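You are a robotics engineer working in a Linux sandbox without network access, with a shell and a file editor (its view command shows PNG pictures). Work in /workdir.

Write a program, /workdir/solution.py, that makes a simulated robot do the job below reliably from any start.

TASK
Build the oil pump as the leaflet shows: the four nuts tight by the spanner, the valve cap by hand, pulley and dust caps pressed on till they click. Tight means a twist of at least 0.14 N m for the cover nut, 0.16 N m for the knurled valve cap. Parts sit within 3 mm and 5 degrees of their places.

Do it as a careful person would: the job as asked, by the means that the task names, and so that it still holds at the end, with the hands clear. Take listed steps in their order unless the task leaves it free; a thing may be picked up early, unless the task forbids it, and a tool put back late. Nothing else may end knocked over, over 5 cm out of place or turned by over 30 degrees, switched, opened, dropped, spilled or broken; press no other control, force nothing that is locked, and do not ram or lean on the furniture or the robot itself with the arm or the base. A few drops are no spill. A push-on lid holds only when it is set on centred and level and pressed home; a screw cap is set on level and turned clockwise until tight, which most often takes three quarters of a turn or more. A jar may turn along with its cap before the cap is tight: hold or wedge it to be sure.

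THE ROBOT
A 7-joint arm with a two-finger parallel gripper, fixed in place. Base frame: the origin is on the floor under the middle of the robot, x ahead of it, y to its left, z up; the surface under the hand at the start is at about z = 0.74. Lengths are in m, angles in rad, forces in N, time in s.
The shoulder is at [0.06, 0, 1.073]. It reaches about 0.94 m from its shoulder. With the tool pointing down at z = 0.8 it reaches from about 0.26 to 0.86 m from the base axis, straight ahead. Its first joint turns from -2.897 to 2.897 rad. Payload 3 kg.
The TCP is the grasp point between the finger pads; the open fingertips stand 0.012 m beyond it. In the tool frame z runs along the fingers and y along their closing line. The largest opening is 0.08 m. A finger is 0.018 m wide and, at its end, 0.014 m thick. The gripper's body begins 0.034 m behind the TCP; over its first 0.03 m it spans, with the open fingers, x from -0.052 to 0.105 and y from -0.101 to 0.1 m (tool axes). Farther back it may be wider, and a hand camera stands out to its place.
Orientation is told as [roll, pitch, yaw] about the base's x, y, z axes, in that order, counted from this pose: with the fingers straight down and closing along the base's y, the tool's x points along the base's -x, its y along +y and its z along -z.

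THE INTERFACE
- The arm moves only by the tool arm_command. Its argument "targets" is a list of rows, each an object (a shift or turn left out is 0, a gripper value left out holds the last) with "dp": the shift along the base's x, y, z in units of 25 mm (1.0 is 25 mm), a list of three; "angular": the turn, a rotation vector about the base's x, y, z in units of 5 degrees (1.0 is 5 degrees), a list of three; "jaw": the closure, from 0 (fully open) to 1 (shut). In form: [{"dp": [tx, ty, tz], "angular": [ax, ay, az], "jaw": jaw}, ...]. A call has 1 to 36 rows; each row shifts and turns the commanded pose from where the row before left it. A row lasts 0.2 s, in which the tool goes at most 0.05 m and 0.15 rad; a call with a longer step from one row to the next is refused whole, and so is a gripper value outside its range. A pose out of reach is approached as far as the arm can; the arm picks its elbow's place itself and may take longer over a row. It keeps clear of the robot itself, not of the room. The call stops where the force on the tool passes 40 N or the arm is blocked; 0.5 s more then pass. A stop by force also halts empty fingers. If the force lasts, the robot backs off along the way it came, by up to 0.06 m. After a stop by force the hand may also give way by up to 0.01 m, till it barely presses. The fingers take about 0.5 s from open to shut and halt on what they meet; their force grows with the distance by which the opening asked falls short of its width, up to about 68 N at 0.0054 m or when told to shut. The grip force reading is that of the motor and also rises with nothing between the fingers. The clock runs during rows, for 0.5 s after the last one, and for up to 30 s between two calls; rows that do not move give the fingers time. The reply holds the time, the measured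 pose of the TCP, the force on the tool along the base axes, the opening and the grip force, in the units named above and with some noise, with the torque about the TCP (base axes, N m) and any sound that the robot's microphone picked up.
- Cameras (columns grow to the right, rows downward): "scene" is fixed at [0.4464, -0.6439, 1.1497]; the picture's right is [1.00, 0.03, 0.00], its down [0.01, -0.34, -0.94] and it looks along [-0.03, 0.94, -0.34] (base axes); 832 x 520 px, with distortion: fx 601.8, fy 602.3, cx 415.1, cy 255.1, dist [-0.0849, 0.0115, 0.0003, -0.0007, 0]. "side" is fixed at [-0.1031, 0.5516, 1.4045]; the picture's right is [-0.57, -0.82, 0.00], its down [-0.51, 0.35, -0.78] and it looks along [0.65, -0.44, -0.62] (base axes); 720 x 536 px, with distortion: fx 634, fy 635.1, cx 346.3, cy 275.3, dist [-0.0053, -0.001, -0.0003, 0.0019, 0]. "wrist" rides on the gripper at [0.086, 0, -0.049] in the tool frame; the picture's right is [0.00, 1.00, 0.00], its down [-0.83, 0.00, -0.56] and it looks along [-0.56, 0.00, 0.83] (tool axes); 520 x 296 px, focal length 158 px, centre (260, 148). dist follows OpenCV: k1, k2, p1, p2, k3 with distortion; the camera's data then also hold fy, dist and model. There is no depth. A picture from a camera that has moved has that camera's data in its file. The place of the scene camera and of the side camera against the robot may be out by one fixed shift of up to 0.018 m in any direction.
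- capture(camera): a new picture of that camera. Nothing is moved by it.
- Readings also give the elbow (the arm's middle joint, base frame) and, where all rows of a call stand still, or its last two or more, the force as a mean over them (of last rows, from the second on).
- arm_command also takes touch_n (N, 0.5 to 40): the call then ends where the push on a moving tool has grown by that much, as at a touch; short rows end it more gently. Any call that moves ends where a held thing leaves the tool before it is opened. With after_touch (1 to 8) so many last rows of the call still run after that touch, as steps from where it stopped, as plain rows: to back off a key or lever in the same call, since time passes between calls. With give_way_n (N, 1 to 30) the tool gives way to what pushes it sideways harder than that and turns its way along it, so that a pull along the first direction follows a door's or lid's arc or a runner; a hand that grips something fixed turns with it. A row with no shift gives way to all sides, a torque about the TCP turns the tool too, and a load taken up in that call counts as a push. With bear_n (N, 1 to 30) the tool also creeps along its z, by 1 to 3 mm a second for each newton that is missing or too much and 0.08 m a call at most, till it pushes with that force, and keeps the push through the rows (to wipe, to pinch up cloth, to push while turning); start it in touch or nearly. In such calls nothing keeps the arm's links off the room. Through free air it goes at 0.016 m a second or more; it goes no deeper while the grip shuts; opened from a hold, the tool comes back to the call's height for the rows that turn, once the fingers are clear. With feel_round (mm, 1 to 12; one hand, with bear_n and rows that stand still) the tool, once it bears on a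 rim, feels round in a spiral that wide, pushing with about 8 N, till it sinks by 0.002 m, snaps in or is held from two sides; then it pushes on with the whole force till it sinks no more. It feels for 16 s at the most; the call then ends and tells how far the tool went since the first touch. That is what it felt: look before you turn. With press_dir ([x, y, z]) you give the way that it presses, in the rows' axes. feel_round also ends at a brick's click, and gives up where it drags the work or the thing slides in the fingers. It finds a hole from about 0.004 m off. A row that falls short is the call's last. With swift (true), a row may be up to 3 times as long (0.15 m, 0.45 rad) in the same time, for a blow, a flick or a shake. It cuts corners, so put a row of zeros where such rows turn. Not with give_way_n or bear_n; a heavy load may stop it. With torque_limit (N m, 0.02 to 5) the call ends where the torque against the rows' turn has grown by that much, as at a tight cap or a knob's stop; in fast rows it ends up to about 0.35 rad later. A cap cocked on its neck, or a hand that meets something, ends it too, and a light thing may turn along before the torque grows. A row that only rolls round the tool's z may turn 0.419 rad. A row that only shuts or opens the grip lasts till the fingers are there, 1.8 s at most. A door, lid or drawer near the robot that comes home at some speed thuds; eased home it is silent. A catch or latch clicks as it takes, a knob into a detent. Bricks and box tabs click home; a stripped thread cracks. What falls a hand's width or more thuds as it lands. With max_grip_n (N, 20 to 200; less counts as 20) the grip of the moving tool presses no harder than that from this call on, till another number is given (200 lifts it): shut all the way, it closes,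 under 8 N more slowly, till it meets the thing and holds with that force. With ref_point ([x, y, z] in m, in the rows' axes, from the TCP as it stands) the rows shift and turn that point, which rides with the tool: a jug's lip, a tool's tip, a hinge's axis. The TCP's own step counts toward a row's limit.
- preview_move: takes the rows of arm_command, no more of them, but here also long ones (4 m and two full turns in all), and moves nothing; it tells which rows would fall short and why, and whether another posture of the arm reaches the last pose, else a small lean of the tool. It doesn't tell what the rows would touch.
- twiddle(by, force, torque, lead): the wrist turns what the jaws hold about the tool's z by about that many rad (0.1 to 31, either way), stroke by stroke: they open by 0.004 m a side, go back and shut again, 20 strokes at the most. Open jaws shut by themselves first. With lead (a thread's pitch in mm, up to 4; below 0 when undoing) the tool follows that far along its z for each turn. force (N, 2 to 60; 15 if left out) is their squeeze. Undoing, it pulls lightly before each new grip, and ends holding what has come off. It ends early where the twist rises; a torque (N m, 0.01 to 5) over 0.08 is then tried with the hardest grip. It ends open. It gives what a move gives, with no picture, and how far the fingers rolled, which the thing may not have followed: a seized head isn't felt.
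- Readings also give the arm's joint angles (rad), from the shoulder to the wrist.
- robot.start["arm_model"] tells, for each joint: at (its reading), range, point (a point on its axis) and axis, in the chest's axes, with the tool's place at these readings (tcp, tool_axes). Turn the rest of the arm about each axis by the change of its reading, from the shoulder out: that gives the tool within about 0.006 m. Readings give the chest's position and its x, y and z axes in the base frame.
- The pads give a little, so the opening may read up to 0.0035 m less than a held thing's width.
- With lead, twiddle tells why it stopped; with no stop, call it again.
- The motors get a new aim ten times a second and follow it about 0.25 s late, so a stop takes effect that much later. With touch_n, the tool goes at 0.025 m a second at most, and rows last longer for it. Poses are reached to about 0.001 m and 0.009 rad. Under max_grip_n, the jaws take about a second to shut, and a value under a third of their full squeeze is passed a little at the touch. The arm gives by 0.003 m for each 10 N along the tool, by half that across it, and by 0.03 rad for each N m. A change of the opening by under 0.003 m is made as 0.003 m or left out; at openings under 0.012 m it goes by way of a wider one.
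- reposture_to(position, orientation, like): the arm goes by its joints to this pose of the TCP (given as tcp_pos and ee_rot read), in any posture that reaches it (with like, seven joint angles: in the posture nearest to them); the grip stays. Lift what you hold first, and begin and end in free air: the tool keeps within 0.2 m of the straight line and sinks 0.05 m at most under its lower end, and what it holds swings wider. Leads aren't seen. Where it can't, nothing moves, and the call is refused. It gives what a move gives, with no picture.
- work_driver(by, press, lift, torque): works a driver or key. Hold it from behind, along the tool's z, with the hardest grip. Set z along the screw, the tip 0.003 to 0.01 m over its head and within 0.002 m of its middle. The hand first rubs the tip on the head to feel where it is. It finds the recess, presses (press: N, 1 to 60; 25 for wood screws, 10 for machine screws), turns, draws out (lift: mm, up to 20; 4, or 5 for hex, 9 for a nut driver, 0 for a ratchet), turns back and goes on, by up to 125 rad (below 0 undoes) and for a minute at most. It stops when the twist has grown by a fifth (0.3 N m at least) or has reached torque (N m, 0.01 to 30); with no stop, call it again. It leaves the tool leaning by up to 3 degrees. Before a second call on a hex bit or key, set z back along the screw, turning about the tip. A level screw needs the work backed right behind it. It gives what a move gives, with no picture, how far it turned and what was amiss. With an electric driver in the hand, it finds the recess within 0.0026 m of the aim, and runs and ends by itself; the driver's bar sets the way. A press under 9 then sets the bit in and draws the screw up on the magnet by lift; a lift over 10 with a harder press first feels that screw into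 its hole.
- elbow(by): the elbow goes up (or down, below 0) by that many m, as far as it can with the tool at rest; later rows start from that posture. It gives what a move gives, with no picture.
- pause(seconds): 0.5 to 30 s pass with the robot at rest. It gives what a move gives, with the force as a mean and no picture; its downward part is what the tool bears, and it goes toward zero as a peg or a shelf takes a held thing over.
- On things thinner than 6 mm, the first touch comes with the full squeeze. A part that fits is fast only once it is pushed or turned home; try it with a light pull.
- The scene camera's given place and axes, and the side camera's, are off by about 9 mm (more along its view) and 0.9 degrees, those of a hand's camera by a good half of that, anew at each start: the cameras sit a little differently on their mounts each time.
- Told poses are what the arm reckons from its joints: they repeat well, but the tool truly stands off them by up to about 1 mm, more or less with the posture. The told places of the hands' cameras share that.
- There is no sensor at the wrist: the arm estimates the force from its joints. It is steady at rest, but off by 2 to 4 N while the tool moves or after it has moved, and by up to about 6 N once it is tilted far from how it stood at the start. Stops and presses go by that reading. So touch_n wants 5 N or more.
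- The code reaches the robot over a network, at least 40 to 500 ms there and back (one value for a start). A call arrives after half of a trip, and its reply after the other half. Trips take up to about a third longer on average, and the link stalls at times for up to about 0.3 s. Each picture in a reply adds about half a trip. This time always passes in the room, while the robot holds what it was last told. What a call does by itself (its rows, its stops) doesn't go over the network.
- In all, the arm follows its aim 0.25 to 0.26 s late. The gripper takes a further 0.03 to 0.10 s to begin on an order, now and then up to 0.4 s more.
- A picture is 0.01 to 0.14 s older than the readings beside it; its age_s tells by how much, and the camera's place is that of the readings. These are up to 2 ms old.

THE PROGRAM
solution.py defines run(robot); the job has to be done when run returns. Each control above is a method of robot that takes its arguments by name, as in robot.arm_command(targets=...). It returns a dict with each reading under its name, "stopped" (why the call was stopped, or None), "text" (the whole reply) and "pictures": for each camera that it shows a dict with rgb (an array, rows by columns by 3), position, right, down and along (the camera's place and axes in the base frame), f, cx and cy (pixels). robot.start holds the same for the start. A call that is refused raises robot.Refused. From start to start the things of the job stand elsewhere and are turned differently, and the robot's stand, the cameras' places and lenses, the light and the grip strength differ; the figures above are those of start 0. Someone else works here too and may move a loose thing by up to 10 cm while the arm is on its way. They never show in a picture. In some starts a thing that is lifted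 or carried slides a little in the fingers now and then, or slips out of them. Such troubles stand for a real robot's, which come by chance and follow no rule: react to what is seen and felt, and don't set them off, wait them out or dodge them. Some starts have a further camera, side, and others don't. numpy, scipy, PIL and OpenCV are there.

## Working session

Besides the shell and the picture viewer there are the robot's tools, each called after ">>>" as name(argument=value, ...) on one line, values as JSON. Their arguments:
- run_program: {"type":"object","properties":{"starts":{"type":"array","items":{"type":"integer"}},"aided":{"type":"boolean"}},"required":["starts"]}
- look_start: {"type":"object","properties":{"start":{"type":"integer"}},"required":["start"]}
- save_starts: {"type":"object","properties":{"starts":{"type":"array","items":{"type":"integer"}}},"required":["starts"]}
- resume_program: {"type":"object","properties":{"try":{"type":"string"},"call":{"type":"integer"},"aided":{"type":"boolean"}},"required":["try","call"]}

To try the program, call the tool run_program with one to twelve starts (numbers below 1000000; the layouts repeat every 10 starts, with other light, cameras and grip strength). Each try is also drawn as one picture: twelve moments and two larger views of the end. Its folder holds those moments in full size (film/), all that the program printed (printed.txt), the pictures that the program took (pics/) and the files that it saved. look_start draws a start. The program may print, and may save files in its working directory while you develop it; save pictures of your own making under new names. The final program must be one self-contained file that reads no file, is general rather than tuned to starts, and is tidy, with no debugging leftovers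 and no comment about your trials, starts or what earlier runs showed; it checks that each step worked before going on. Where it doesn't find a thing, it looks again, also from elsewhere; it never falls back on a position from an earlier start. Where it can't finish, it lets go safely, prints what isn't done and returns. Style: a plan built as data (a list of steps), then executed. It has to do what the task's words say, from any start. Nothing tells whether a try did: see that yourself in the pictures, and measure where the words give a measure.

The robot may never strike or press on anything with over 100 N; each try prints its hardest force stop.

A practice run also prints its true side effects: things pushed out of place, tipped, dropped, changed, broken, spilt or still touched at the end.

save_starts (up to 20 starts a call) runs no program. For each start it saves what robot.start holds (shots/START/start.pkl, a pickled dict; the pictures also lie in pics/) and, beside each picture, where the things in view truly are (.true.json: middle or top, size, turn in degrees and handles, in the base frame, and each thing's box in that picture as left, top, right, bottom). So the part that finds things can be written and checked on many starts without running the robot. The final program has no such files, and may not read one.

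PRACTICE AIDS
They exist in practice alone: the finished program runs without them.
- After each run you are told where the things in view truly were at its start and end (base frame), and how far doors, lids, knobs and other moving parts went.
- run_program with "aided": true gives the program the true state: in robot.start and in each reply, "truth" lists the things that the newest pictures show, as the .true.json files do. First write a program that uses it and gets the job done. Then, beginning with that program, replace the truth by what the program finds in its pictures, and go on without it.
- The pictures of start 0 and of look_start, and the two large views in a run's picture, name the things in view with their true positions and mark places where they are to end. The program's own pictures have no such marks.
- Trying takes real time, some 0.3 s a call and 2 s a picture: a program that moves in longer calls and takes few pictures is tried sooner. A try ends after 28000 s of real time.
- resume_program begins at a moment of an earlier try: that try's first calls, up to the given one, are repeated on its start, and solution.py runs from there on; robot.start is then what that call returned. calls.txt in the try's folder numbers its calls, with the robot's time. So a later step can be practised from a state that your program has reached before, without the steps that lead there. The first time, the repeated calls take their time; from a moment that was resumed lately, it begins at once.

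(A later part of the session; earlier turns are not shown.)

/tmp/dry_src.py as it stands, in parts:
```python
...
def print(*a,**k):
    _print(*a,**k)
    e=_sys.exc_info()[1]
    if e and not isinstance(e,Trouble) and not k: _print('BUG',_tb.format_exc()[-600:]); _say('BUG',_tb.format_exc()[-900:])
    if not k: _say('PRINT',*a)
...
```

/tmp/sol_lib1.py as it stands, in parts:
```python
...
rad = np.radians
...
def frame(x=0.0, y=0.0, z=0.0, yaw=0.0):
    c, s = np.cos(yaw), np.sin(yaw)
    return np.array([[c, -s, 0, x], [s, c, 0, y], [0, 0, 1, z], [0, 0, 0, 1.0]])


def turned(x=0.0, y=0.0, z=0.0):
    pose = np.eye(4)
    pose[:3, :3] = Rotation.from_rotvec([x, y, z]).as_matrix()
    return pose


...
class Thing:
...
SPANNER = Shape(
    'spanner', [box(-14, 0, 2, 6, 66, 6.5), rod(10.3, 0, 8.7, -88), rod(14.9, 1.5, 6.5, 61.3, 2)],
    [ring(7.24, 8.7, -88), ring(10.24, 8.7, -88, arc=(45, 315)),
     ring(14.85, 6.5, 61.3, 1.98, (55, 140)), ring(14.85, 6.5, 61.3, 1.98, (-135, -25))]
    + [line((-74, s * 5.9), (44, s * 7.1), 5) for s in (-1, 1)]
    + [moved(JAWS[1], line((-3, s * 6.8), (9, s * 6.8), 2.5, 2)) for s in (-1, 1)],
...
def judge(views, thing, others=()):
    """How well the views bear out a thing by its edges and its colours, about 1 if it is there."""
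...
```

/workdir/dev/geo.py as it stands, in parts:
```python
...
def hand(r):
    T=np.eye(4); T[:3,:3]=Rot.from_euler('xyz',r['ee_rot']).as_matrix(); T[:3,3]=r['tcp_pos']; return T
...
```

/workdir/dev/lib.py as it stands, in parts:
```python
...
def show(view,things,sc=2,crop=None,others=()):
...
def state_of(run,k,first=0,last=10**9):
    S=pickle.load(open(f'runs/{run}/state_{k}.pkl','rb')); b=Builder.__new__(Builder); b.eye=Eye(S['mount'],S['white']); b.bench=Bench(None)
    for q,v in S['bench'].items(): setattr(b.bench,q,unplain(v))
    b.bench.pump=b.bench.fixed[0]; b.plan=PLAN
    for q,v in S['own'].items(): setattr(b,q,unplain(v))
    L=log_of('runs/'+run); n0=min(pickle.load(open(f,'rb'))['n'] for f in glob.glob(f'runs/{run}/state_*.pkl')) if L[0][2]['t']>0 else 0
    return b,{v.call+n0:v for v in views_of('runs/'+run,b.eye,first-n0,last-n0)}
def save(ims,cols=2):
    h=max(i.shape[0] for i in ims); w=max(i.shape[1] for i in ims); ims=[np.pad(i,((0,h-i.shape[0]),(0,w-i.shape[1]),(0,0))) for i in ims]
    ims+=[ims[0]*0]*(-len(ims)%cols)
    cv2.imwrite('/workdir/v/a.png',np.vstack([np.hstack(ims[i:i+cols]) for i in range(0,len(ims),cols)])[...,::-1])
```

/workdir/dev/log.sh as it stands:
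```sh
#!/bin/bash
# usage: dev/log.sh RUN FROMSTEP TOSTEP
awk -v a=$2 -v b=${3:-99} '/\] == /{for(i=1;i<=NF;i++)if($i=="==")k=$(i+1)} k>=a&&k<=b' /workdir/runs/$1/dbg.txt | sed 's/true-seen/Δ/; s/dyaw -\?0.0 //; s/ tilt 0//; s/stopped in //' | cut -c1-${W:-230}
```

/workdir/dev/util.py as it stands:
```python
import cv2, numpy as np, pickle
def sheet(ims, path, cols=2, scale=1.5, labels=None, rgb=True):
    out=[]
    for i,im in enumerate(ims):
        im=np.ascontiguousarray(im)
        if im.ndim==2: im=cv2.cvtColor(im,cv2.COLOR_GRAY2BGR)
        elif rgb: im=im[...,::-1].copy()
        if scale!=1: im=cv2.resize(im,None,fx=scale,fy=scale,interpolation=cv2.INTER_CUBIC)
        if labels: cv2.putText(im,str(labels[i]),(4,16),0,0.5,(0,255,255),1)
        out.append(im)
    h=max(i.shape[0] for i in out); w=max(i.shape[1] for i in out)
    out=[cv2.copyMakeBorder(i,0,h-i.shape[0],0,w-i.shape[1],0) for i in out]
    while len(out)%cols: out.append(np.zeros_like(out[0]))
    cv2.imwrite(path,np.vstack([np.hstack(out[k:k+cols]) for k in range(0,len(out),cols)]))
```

```bash
cd /workdir && W=150 dev/log.sh 056_start92 17 19 | grep -v "^\[.*nut (\|visit\|grasp\|SPANNER ON" | sed 's/\[[0-9]* t[0-9]*\] nut.*//; s/hold seen.*\] //' | head -90; cat > dev/t70.py <<'E'
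from lib import *
b,V=state_of('056_start92',16,760,1480)
sp=b.held; ims=[]
true=frame(0.2,0.2,-10.2)
for c,h in ((860,true),(884,frame(-10.3,.5,-14.6)@turned(y=rad(6.7))),(913,frame(-8.4,.3,-14.2)@turned(y=rad(7))),(936,frame(-13.4,.5,-14.1)@turned(y=rad(7.1)))):
    v=V[c]
    for H in (true,h):
        t=Thing(SPANNER,v.hand@H); im=show(v,[t],2)[:,340:700]; ims.append(im); print(c,round(judge([v],t),2))
save(ims[1:],7)
E
python3 dev/t70.py
```

```text
0.26 0.37 0.46 0.49 0.61 0.57 0.81 0.82 [831 t1405] == 17 tighten a nut (-42, -19) cpu 85 real 1644
[833 t1410] corner (-42.0,-19.0,80.0|111.2) 72.0 
[835 t1414] 0.80  w13.2 (0.2,0.2,-10.0|0.2|0.2,0.6)
0.20 0.17 0.16 0.37 0.45 0.41 0.21 0.27 0.21 0.43 0.35 0.32 
[858 t1456] corner (-42.0,-19.0,80.0|102.2) 66.0 
[860 t1460] 0.82  w13.2 (0.2,0.2,-10.2|0.2|0.2,0.5)
0.16 0.23 0.28 0.22 0.28 0.30 0.34 0.31 0.33 0.20 0.33 
[882 t1500] corner (-42.0,-19.0,80.0|100.5) 60.0 
[884 t1504] 0.81  w13.2 (-10.3,0.5,-14.6|0.4|0.2,6.7)
[884 t1504] dbg fit_spanner TypeError("'NoneType' object is not subscriptable")
[884 t1504] PRINT tighten a nut: the spanner has slid too far in the fingers
[886 t1511] 0.82  w13.2 (-14.1,0.5,-14.0|0.5|0.2,5.3)
[909 t1547] took (364.0,-20.0,24.0|91.4) 0.96  hand (364.3,-20.5,49.4|91.0) hold (-0.0,0.0,-9.8|0.0) w12.8
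[911 t1553] corner (-42.0,-19.0,80.0|99.1) 60.0 
[913 t1557] 0.87  w12.8 (-8.4,0.3,-14.2|0.4|-0.1,7.0)
0.40 0.36 0.34 0.32 0.29 0.34 0.23 0.20 0.32 0.29 
[934 t1595] corner (-42.0,-19.0,80.0|99.1) 60.0 
[936 t1599] 0.83  w12.8 (-13.4,0.5,-14.1|0.5|-0.1,7.1)
0.13 0.21 0.20 0.21 0.26 0.13 0.25 0.32 0.20 0.36 
[957 t1636] corner (-42.0,-19.0,80.0|102.7) 66.0 
[959 t1640] 0.82  w12.8 (-13.7,0.5,-14.1|0.4|-0.1,6.9)
0.26 0.17 0.22 0.10 0.15 0.22 0.30 0.30 0.36 0.30 0.23 
[981 t1682] corner (-42.0,-19.0,80.0|102.1) 66.0 
[983 t1685] 0.83  w12.8 (-8.3,0.6,-14.3|0.5|-0.1,6.7)
0.33 0.31 0.23 0.22 0.41 0.33 0.20 0.42 0.34 0.33 0.17 
[1006 t1726] corner (-42.0,-19.0,80.0|101.5) 66.0 
[1008 t1730] 0.85  w12.8 (-8.9,0.6,-14.2|0.5|-0.1,6.4)
0.43 0.12 0.16 0.25 0.34 0.56 0.37 0.24 0.46 0.44 0.51 
[1031 t1772] corner (-42.0,-19.0,80.0|101.9) 66.0 
[1033 t1776] 0.87  w12.8 (-12.7,0.6,-13.7|0.4|-0.1,5.3)
0.19 0.30 0.18 0.22 0.25 0.36 0.41 0.38 0.14 0.19 0.33 
[1055 t1816] corner (-42.0,-19.0,80.0|100.9) 66.0 
[1057 t1820] 0.85  w12.8 (-13.3,0.5,-13.8|0.3|-0.1,5.3)
0.27 0.31 0.29 0.13 0.09 0.18 0.16 0.33 0.21 0.34 0.24 
[1081 t1863] corner (-42.0,-19.0,80.0|99.2) 60.0 
[1083 t1866] 0.79  w12.8 (-8.7,0.6,-14.3|0.6|-0.1,6.5)
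0.27 0.40 0.26 0.29 0.23 0.35 0.36 0.43 0.32 0.23 
[1104 t1904] corner (-42.0,-19.0,80.0|99.3) 60.0 
[1106 t1908] 0.84  w12.8 (-12.7,0.6,-13.8|0.5|-0.1,5.2)
0.15 0.11 0.14 0.26 0.26 0.28 0.50 0.21 0.18 0.24 
[1127 t1946] corner (-42.0,-19.0,80.0|102.1) 66.0 
[1129 t1949] 0.82  w12.8 (-15.3,0.6,-13.6|0.8|-0.1,6.3)
0.04 0.13 0.20 0.26 0.31 0.28 0.25 0.30 0.21 0.07 0.12 
[1152 t1991] corner (-42.0,-19.0,80.0|101.2) 66.0 
[1154 t1994] 0.82  w12.8 (-9.7,0.7,-14.2|0.6|-0.1,5.7)
0.18 0.29 0.25 0.31 0.01 0.20 0.14 0.17 0.24 0.20 0.03 
[1176 t2034] corner (-42.0,-19.0,80.0|100.4) 60.0 
[1178 t2038] 0.79  w12.8 (-8.2,0.6,-15.5|0.5|-0.1,7.6)
[1178 t2038] dbg fit_spanner TypeError("'NoneType' object is not subscriptable")
[1178 t2038] PRINT tighten a nut: the spanner has slid too far in the fingers
[1180 t2044] 0.81  w12.8 (-8.3,0.8,-16.1|0.7|-0.1,6.7)
[1203 t2081] took (364.4,-26.9,24.0|90.9) 0.98  hand (364.6,-26.8,49.8|90.8) hold (-0.3,0.0,-9.8|0.0) w13.2
[1205 t2087] corner (-42.0,-19.0,80.0|98.8) 60.0 
[1207 t2091] 0.82  w13.2 (-10.7,0.3,-14.3|0.2|-0.1,6.2)
0.34 0.19 0.19 0.37 0.36 0.21 0.31 0.22 0.25 0.24 
[1228 t2128] corner (-42.0,-19.0,80.0|100.7) 66.0 
[1230 t2132] 0.80  w12.8 (-11.0,0.5,-13.8|0.5|-0.1,6.1)
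0.15 0.12 0.07 0.25 0.07 0.22 0.26 0.18 0.35 0.31 0.28 
[1252 t2172] corner (-42.0,-19.0,80.0|99.7) 60.0 
[1254 t2175] 0.91  w12.8 (-8.5,0.7,-15.8|0.8|-0.1,9.2)
[1254 t2175] dbg fit_spanner TypeError("'NoneType' object is not subscriptable")
[1254 t2175] PRINT tighten a nut: the spanner has slid too far in the fingers
[1256 t2182] 0.74  w12.8 (-11.1,1.0,-17.6|1.0|-0.1,9.6)
[1280 t2221] took (363.5,-24.3,24.0|90.7) 0.95  hand (363.5,-24.4,49.7|90.6) hold (-0.4,0.0,-9.7|0.0) w12.8
[1282 t2228] corner (-42.0,-19.0,80.0|102.1) 66.0 
[1284 t2232] 0.87  w12.8 (-0.4,0.2,-9.4|0.1|-0.3,-0.1)
0.27 0.28 0.35 0.17 0.16 0.08 0.38 0.37 0.53 0.50 0.68 
[1306 t2272] corner (-42.0,-19.0,80.0|102.0) 66.0 
[1308 t2276] 0.87  w12.8 (-0.4,0.2,-9.2|-0.1|-0.2,0.2)
0.33 0.67 0.83 1.00 [1322 t2301] == 18 tighten a nut (-42, 19) cpu 93 real 2382
[1324 t2304] corner (-42.0,19.0,80.0|-22.9) 108.0 
[1326 t2312] 0.95  w12.8 (-0.2,0.1,-9.4|0.1)
0.25 0.35 0.21 0.27 0.32 0.36 0.22 0.13 0.08 0.39 0.25 0.16 0.20 0.06 0.17 0.19 0.02 0.13 
[1355 t2364] corner (-42.0,19.0,80.0|-65.3) 66.0 
[1357 t2370] 0.76  w12.8 (-0.3,0.1,-9.4|0.0)
0.17 0.30 0.29 0.24 0.35 0.19 0.08 0.08 0.00 0.11 0.18 
[1380 t2411] corner (-42.0,19.0,80.0|-67.6) 66.0 
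[1382 t2418] 0.84  w12.8 (-0.3,0.1,-9.2|0.0|0.2,-0.1)
0.50 0.52 0.55 0.50 0.41 0.58 0.49 0.67 0.65 0.79 [1401 t2452] == 19 tighten a nut (42, -19) cpu 94 real 2608
[1403 t2456] corner (42.0,-19.0,80.0|-172.8) 138.0 
[1405 t2460] 0.99  w12.8 (0.0,-0.0,-9.5|0.0|0.5,-0.5)
0.13 0.11 -0.06 0.07 0.08 -0.06 -0.02 0.17 -0.05 -0.03 0.08 0.10 0.05 0.05 0.15 0.07 0.15 0.30 0.24 0.36 0.36 0.14 0.16 
[1439 t2520] corner (42.0,-19.0,80.0|-127.5) 186.0 
[1441 t2525] 0.92  w12.8 (-0.2,0.1,-9.0|0.1|0.5,0.1)
860 0.65
860 0.65
884 0.73
884 0.71
913 0.74
913 0.67
936 0.66
936 0.75
```

View /workdir/v/a.png

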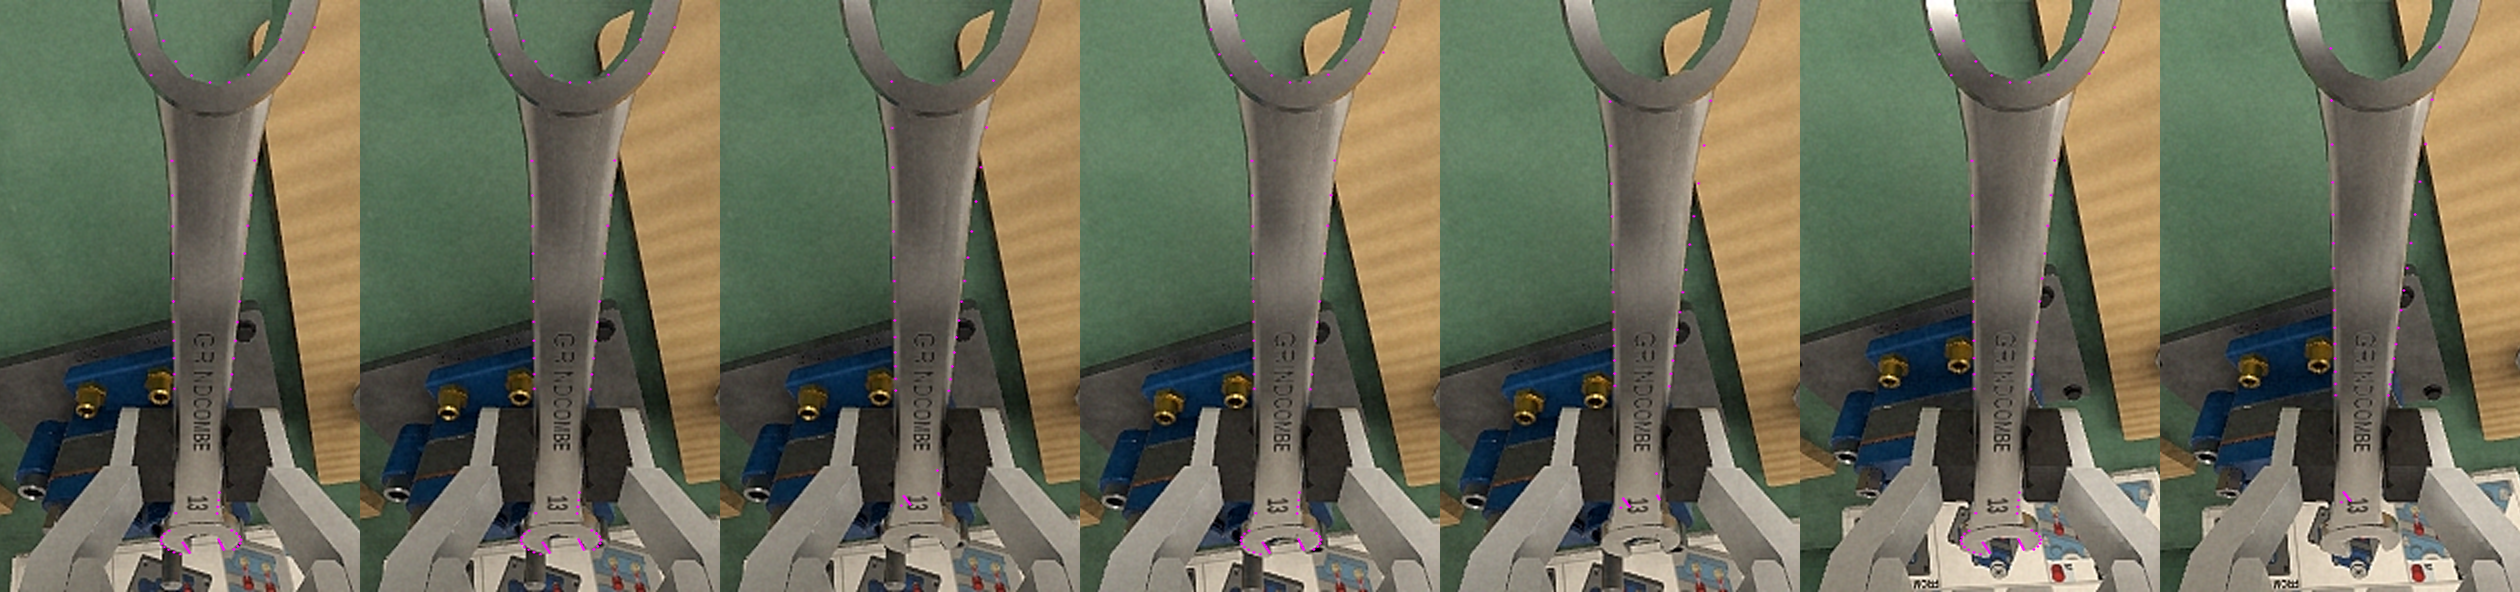

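```bash
cd /workdir && wc -l src/*.py && cat src/c_eye.py
```

```text
    72 src/a_geometry.py
   249 src/b_shapes.py
   343 src/c_eye.py
   156 src/d_arm.py
   228 src/e_bench.py
   170 src/f_grips.py
   351 src/g_hand.py
   377 src/h_job.py
    50 src/i_plan.py
  1996 total
# ---------------------------------------------------------------- seeing

MOUNT = frame(-86, 0, 49) @ turned(y=-np.arcsin(0.5623)) @ frame(yaw=np.pi / 2) @ turned(x=np.pi)

# Each colour as the logs of red/green, blue/green and green, and the spread of each.
COLOURS = {
    'grey': ((0.0, 0.0, 0.0), (0.2, 0.22, 9)),
    'paper': ((0.0, 0.0, 1.0), (0.25, 0.25, 0.6)),
    'black': ((0.0, -0.05, -3.0), (0.4, 0.4, 0.7)),
    'wood': ((0.55, -0.8, 0.0), (0.2, 0.3, 9)),
    'blue': ((-1.7, 1.2, 0.0), (1.0, 0.5, 9)),
    'copper': ((1.2, -1.1, 0.0), (0.35, 0.5, 9)),
    'bronze': ((0.78, -1.15, 0.0), (0.35, 0.5, 9)),
    'brass': ((0.45, -1.7, 0.0), (0.25, 0.55, 9)),
    'red': ((2.7, -0.25, 0.0), (0.9, 0.5, 9)),
    'green': ((-1.4, -0.95, 0.0), (0.5, 0.35, 9)),
}
OPPONENT = np.array([[0.2, 0.2, 0.2], [1, -1, 0], [0, -1, 1]], np.float32)


def likeness(colour, rgb):
    """How much linear RGB values look like a colour, from 0 to 1."""
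    mean, spread = np.array(COLOURS[colour], np.float32)
    logs = np.log(np.maximum(rgb, 0) + 0.01) @ np.array([[1, 0, 0], [-1, -1, 1], [0, 1, 0]], np.float32)
    return 1 / (1 + ((((logs - mean) / spread) ** 2).sum(-1) / 2) ** 2)


def edge_field(rgb):
    """Edge direction as a complex number of twice its angle, near 1 in size at any clear edge."""
    image = cv2.transform(rgb, OPPONENT)
    gx, gy = cv2.Sobel(image, -1, 1, 0, scale=1 / 8), cv2.Sobel(image, -1, 0, 1, scale=1 / 8)
    add = np.ones((1, 3), np.float32)
    xx, yy, xy = (cv2.transform(product, add) for product in (gx * gx, gy * gy, gx * gy))
    floor = (0.03 * cv2.blur(rgb[..., 1], (5, 5)) + 0.004) ** 2
    return (yy - xx - 2j * xy) / (xx + yy + floor)


def finger_blocks(width):
    """Corners of convex blocks that make up the two fingers."""
    outlines = [[(0, -12), (14.5, -12), (14.5, 5.5), (0, 5.5)], [(8, 5.5), (15.5, 5.5), (26, 21), (17, 21)],
                [(11, 21), (26, 21), (26, 34), (11, 34)]]
    return [np.array([(x, side * (width / 2 + y), z) for x in (-9, 9) for y, z in outline])
            for side in (-1, 1) for outline in outlines]


def in_line(eye, points, things):
    """Which points have none of the things between them and the eye."""
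    ray = eye - points
    ray /= np.linalg.norm(ray, axis=1, keepdims=True)
    marks = points[:, None] + ray[:, None] * np.r_[2.5:12:1.5, 12:90:3][:, None]
    return (gaps(marks, things, 0.0) > -0.4).all(1)


@dataclass(eq=False)
class Eye:
    """The wrist camera: its place on the hand and its response to a grey thing."""
    mount: np.ndarray = field(default_factory=MOUNT.copy)
    white: np.ndarray = field(default_factory=lambda: np.ones(3, np.float32))


class View:
    """One picture, with the hand's pose and the known things at the time."""

    def __init__(self, eye, picture, hand, width, things=()):
        self.eye, self.hand, self.width, self.things = eye, hand, width, things
        focal = picture['f']
        self.lens = np.array([[focal, 0, picture['cx'] - 0.5], [0, focal, picture['cy'] - 0.5], [0, 0, 1]])
        self.picture = picture['rgb']
        self.change = np.ones(self.picture.shape[:2], np.float32)   # 0 where an earlier view showed the same
        self.develop()

    def develop(self):
        self.rgb = (self.picture.astype(np.float32) / 128) ** 2.2 / self.eye.white
        self.field = edge_field(self.rgb)
        self.clear = np.zeros(self.rgb.shape[:2], np.uint8)
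        self.clear[3:-3, 3:-3] = 1
        body = np.array([(x, y, 34) for x in (-20, 20) for y in (-100, 100)])
        for block in finger_blocks(self.width) + [body]:
            hull = cv2.convexHull(self.project(carry(self.hand, block)).round().astype(np.int32))
            cv2.fillConvexPoly(self.clear, hull, 0)
            cv2.polylines(self.clear, [hull], True, 0, 4)

    @property
    def camera(self):
        return self.hand @ self.eye.mount

    def project(self, points):
        p = carry(inverse(self.camera), points) @ self.lens.T
        return p[..., :2] / np.maximum(p[..., 2:], 1)

    def nearness(self, points, thing):
        """How much weight each point of a thing has in this view. Both ends of the spanner count the same."""
        spots = np.broadcast_to(thing.middle, points.shape) if thing.shape is SPANNER else points
        return (100 / np.linalg.norm(spots - self.camera[:3, 3], axis=1)) ** 3

    def compare(self, earlier):
        """Notes what has changed since a view from the same place. Where known things came or went, that stays open."""
        level = frame(z=BENCH + 15)
        here, there = (view.lens @ (inverse(view.camera) @ level)[:3, [0, 1, 3]] for view in (self, earlier))
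        before, clear = (cv2.warpPerspective(image, here @ np.linalg.inv(there), self.clear.shape[::-1])
                         for image in (earlier.rgb, earlier.clear))
        self.clear = self.clear & cv2.erode(clear, None)
        now, before = (np.log(cv2.GaussianBlur(image, (0, 0), 0.6) + 0.02) for image in (self.rgb, before))
        gain = now - before - np.median((now - before)[self.clear > 0], 0)
        light = gain.mean(-1)
        amount = np.maximum(2 * light, -0.7 * light) + 3.3 * np.linalg.norm(gain - light[..., None], axis=-1)
        blur = cv2.morphologyEx(before, cv2.MORPH_GRADIENT, np.ones((3, 3))).max(-1)
        self.change = np.clip(1.6 * amount / (1 + 1.2 * blur) - 0.25, 0, 1)
        for thing in self.things + earlier.things:
            if not (any(map(thing.same, self.things)) and any(map(thing.same, earlier.things))):
                hull = cv2.convexHull(self.project(carry(thing.pose, thing.shape.rims)).round().astype(np.int32))
                covered = cv2.fillConvexPoly(np.zeros_like(self.clear), hull, 1)
                self.change[cv2.dilate(covered, None, iterations=2) > 0] = 0.6
        return self

    def sees(self, points, others=()):
        """Which points are in the picture and not behind the fingers or the given things."""
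        rows, columns = self.clear.shape
        u, v = np.clip(self.project(points).round(), 0, [columns - 1, rows - 1]).astype(int).T
        return (self.clear[v, u] > 0) & in_line(self.camera[:3, 3], points, others)

    def edges(self, thing, others=()):
        """The thing's visible edge points, their pixels and the edges' directions in the picture."""
        edges = thing.edges(self.camera[:3, 3])
        edges = edges[self.sees(edges[:, :3], [thing, *others])]
        pixels = self.project(edges[:, :3])
        along = self.project(edges[:, :3] + 0.1 * edges[:, 3:]) - pixels
        return edges[:, :3], pixels, along / (np.linalg.norm(along, axis=1, keepdims=True) + 1e-9)

    def shows(self, thing, others):
        """Whether a thing is near enough and open enough to be judged."""
        x, y, z = self.camera[:3, 3] - thing.middle
        near = np.linalg.norm([x, y, z]) < 230 and np.hypot(x, y) < 1.4 * z
        return near and self.sees(carry(thing.pose, thing.shape.edges[:, :3]), others).mean() > 0.6

    def nearest_edge(self, pixels, along, reach):
        """How far across the strongest nearby edge lies from each pixel, and how much to trust it."""
        steps = np.arange(-reach - 1, reach + 1.01, 0.5)
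        across = along[:, ::-1] * [-1, 1]
        profile = sum(sample(self.rgb, (pixels + k * along)[:, None] + across[:, None] * steps[:, None])
                      for k in (-0.7, 0, 0.7)) @ OPPONENT.T / 3
        slope = np.linalg.norm(profile[:, 2:] - profile[:, :-2], axis=-1)
        left, middle, right, steps = slope[:, :-2], slope[:, 1:-1], slope[:, 2:], steps[2:-2]
        peak = np.where((middle > left) & (middle >= right), middle * np.exp(-0.5 * (steps / reach) ** 2), 0)
        best = np.arange(len(pixels)), peak.argmax(1)
        left, middle, right = left[best], middle[best], right[best]
        offset = steps[best[1]] + 0.25 * (left - right) / np.minimum(left - 2 * middle + right, -1e-9)
        contrast = middle / (profile[..., 0].mean(1) + 0.05)
        return np.where(peak[best] > 0, offset, 0), np.where(peak[best] > 0, np.clip(contrast * 6 - 0.2, 0, 1), 0)


def sample(image, pixels):
    pixels = pixels.astype(np.float32)
    return cv2.remap(image, pixels[..., 0], pixels[..., 1], cv2.INTER_CUBIC, borderMode=cv2.BORDER_REPLICATE)


def fit(views, thing, leeway, others=(), reaches=(3, 2, 1.5), axes=np.eye(4), mount_leeway=None):
    """Moves a thing, and the camera's mount if it has leeway, till its edges lie on those in the views.

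    A leeway holds the likely error of the three shifts and the three turns.
    """
    spread = np.r_[leeway, np.zeros(6) if mount_leeway is None else mount_leeway]
    eye, total = views[0].eye, np.zeros(12)
    for reach in reaches:
        rows, misses, trusts = [], [], []
        for view in views:
            points, pixels, along = view.edges(thing, others)
            if not len(points):
                continue
            miss, trust = view.nearest_edge(pixels, along, reach)
            across, p = along[:, ::-1] * [-1, 1], carry(inverse(view.camera), points)
            slope = np.c_[across, -(across * p[:, :2]).sum(1) / p[:, 2]] * view.lens[0, 0] / p[:, 2:]
            push = slope @ view.camera[:3, :3].T
            lever = np.cross(points - thing.pose[:3, 3], push)
            rows.append(np.c_[push @ axes[:3, :3], lever @ axes[:3, :3], -slope, -np.cross(p, slope)] * spread)
            misses.append(miss)
            trusts.append(trust)
        if not rows:
            break
        rows, misses, trusts = np.vstack(rows), np.concatenate(misses), np.concatenate(trusts)
        step = np.zeros(12)
        for _ in range(6):
            weight = trusts / (1 + ((misses - rows @ step) / (0.3 * reach)) ** 2) / 0.7 ** 2
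            step = np.linalg.solve(rows.T @ (rows * weight[:, None]) + np.eye(12), rows.T @ (weight * misses) - total)
        total += step
        step *= spread
        place = thing.pose[:3, 3] + axes[:3, :3] @ step[:3]
        thing.pose = turned(*axes[:3, :3] @ step[3:6]) @ thing.pose
        thing.pose[:3, 3] = place
        eye.mount = eye.mount @ frame(*step[6:9]) @ turned(*step[9:])
    thing.score = judge(views, thing, others)
    return thing


def best_fit(views, guesses, leeway, others=(), **options):
    """The best of the fits from the most promising guesses."""
    guesses = sorted(guesses, key=lambda thing: -judge(views, thing, others))[:6]
    return max((fit(views, thing, leeway, others, (4, 3, 2, 1.5), **options) for thing in guesses),
               key=lambda thing: thing.score)


def judge(views, thing, others=()):
    """How well the views bear out a thing by its edges and its colours, about 1 if it is there."""
    agreement, seen = 0.0, 0.0
    paint = np.zeros((len(thing.shape.paint), 2))
    for view in views:
        points, pixels, along = view.edges(thing, others)
        u, v = pixels.round().astype(int).T
        weight = view.nearness(points, thing)
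        agreement += weight @ (view.field[v, u] * (along[:, 0] - 1j * along[:, 1]) ** 2).real
        seen += weight.sum()
        for tally, (colour, points) in zip(paint, thing.paint()):
            points = points[view.sees(points, [thing, *others])]
            u, v = view.project(points).round().astype(int).T
            weight = view.nearness(points, thing)
            tally += weight @ likeness(colour, view.rgb[v, u]), weight.sum()
    if not seen:
        return 0.0
    colours = np.prod((paint[:, 0] + 1e-3) / (paint[:, 1] + 2e-3))
    return max(agreement / seen, 0) * np.sqrt(colours) / thing.shape.usual


def evidence(views, thing, others):
    """A fitted thing's score, weighted by how much of it shows."""
    return thing.score * np.sqrt(sum(len(view.edges(thing, others)[0]) for view in views))


def novelty(views, thing, others=()):
    """The share of a thing that lies where the views have changed."""
    points, shares = carry(thing.pose, thing.shape.core), [[0.0] * 10]
    for view in views:
        u, v = view.project(points[view.sees(points, others)]).round().astype(int).T
        shares.append(view.change[v, u])
    return np.concatenate(shares).mean()


def balance(views, pump):
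    """Takes the pump's bare top for grey."""
    samples = []
    for view in views:
        points = carry(pump.pose, pump.shape.paint[1][1][:, :3])
        u, v = view.project(points[view.sees(points, [pump])]).round().astype(int).T
        samples.append(view.rgb[v, u] * view.eye.white)
    samples = np.vstack(samples)
    samples = samples[samples.max(1) <= max(3.5, np.percentile(samples.max(1), 20))]
    grey = np.median(samples / samples[:, 1:2], 0) * np.median(samples[:, 1])
    views[0].eye.white = (grey / 0.6).astype(np.float32)
    for view in views:
        view.develop()


class Map:
    """A patch of the bench seen from straight above, at any height, merged from several views."""

    def __init__(self, views, centre, half_x, half_y, step, margin=130):
        self.views, self.step, self.layers = views, step, {}
        self.pad = int(margin / step)
        self.size = np.array([2 * int(half / step) + 1 for half in (half_x, half_y)])
        self.corner = frame(*centre[:2, 3], 0, yaw_of(centre)) @ frame(*-(self.size // 2) * step)

    def layer(self, z):
        """Edge directions and colours as they would be if everything lay at height z."""
        z = 2 * round(z / 2)
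        if z not in self.layers:
            columns, rows = self.size + 2 * self.pad
            edges, rgb = np.zeros((rows, columns), np.complex64), np.zeros((rows, columns, 3), np.float32)
            changes, total = np.full((2, rows, columns), 1e-3, np.float32)
            origin = self.corner @ frame(-self.pad * self.step, -self.pad * self.step, z)
            for view in self.views:
                eye = carry(inverse(origin), view.camera[:3, 3]) / self.step
                low = np.maximum(eye[:2] - 1.4 * eye[2], 0).astype(int)
                high = np.minimum(eye[:2] + 1.4 * eye[2], [columns, rows]).astype(int)
                if (high - low).min() < 8:
                    continue
                plane = inverse(view.camera) @ origin @ frame(*low * self.step)
                warp = view.lens @ (plane[:3, [0, 1, 3]] * [self.step, self.step, 1])
                image, clear, change = (cv2.warpPerspective(source, warp, tuple((high - low).tolist()),
                                                            flags=cv2.INTER_LINEAR | cv2.WARP_INVERSE_MAP)
                                        for source in (view.rgb, view.clear, view.change))
                patch = np.s_[low[1]:high[1], low[0]:high[0]]
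                y, x = np.ogrid[patch]
                slant = ((x - eye[0]) ** 2 + (y - eye[1]) ** 2) / eye[2] ** 2
                weight = (clear * np.maximum(1 - slant / 1.96, 0) ** 2).astype(np.float32)
                edges[patch] += weight * edge_field(image)
                rgb[patch] += weight[..., None] * image
                changes[patch] += weight * change
                total[patch] += weight
            self.layers[z] = {'edges': edges / total, 'rgb': rgb / total[..., None], 'change': changes / total}
        return self.layers[z]

    def shifted(self, name, x, y, z):
        layer = self.layer(z)
        if name not in layer:
            layer[name] = likeness(name, layer['rgb'])
        i, j = self.pad + round(y / self.step), self.pad + round(x / self.step)
        return layer[name][i:i + self.size[1], j:j + self.size[0]]

    def search(self, shape, poses, count):
        """The best places for a shape, held in any of the given poses about each point of the map."""
        best, choice = np.zeros(self.size[::-1], np.float32), np.zeros(self.size[::-1], int)
        for k, pose in enumerate(poses):
            edges, paint = from_above(Thing(shape, pose))
            score = sum(self.shifted('edges', x, y, z) * complex(tx, -ty) ** 2 for x, y, z, tx, ty, _ in edges.tolist())
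            score = np.maximum(score.real, 0) / len(edges)
            for colour, points in paint:
                score *= np.sqrt(sum(self.shifted(colour, *point) for point in points.tolist()) / len(points))
            core = carry(pose, shape.core[:12])
            score *= (sum(self.shifted('change', *point) for point in core.tolist()) / len(core)) ** 2
            choice[score > best] = k
            best = np.maximum(best, score)
        found = []
        for _ in range(count):
            _, score, _, (j, i) = cv2.minMaxLoc(best)
            found.append(Thing(shape, self.corner @ frame(j * self.step, i * self.step) @ poses[choice[i, j]], score))
            cv2.circle(best, (j, i), int(min(shape.radius, 25) / self.step) + 1, 0, -1)
        return found


def from_above(thing):
    """Some of the edge points and painted points of a thing that show from straight above."""
    eye = thing.middle + [0, 0, 1000]
    edges, paint = thing.edges(eye), thing.paint()
    if tilt_of(thing.pose) > 0.6:
        edges = edges[in_line(eye, edges[:, :3], [thing])]
        paint = [(colour, points[in_line(eye, points, [thing])]) for colour, points in paint]
    return (thinned(edges, 40 if tilt_of(thing.pose) > 0.01 else 100),
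            [(colour, thinned(points, 9)) for colour, points in paint])


def stances(shape, height, step, tilt=0.0):
    """Poses with a tilt at a height, turned so finely that no edge moves by much over a step."""
    def turns(period, radius):
        return np.linspace(0, period, int(np.ceil(period * min(radius, 70) / (2 * step))) or 1, endpoint=False)

    if shape.flat or not tilt:
        found = [frame(yaw=way) @ turned(y=tilt) @ frame(yaw=spin - way)
                 for way in turns(2 * np.pi, 20 * tilt) for spin in turns(shape.period, shape.radius)]
    else:
        found = [frame(yaw=way) @ turned(y=tilt)
                 for way in turns(2 * np.pi, max(shape.radius, shape.height / 2) * np.sin(tilt))]
    return [frame(z=height) @ shape.resting(turn) for turn in found]
```

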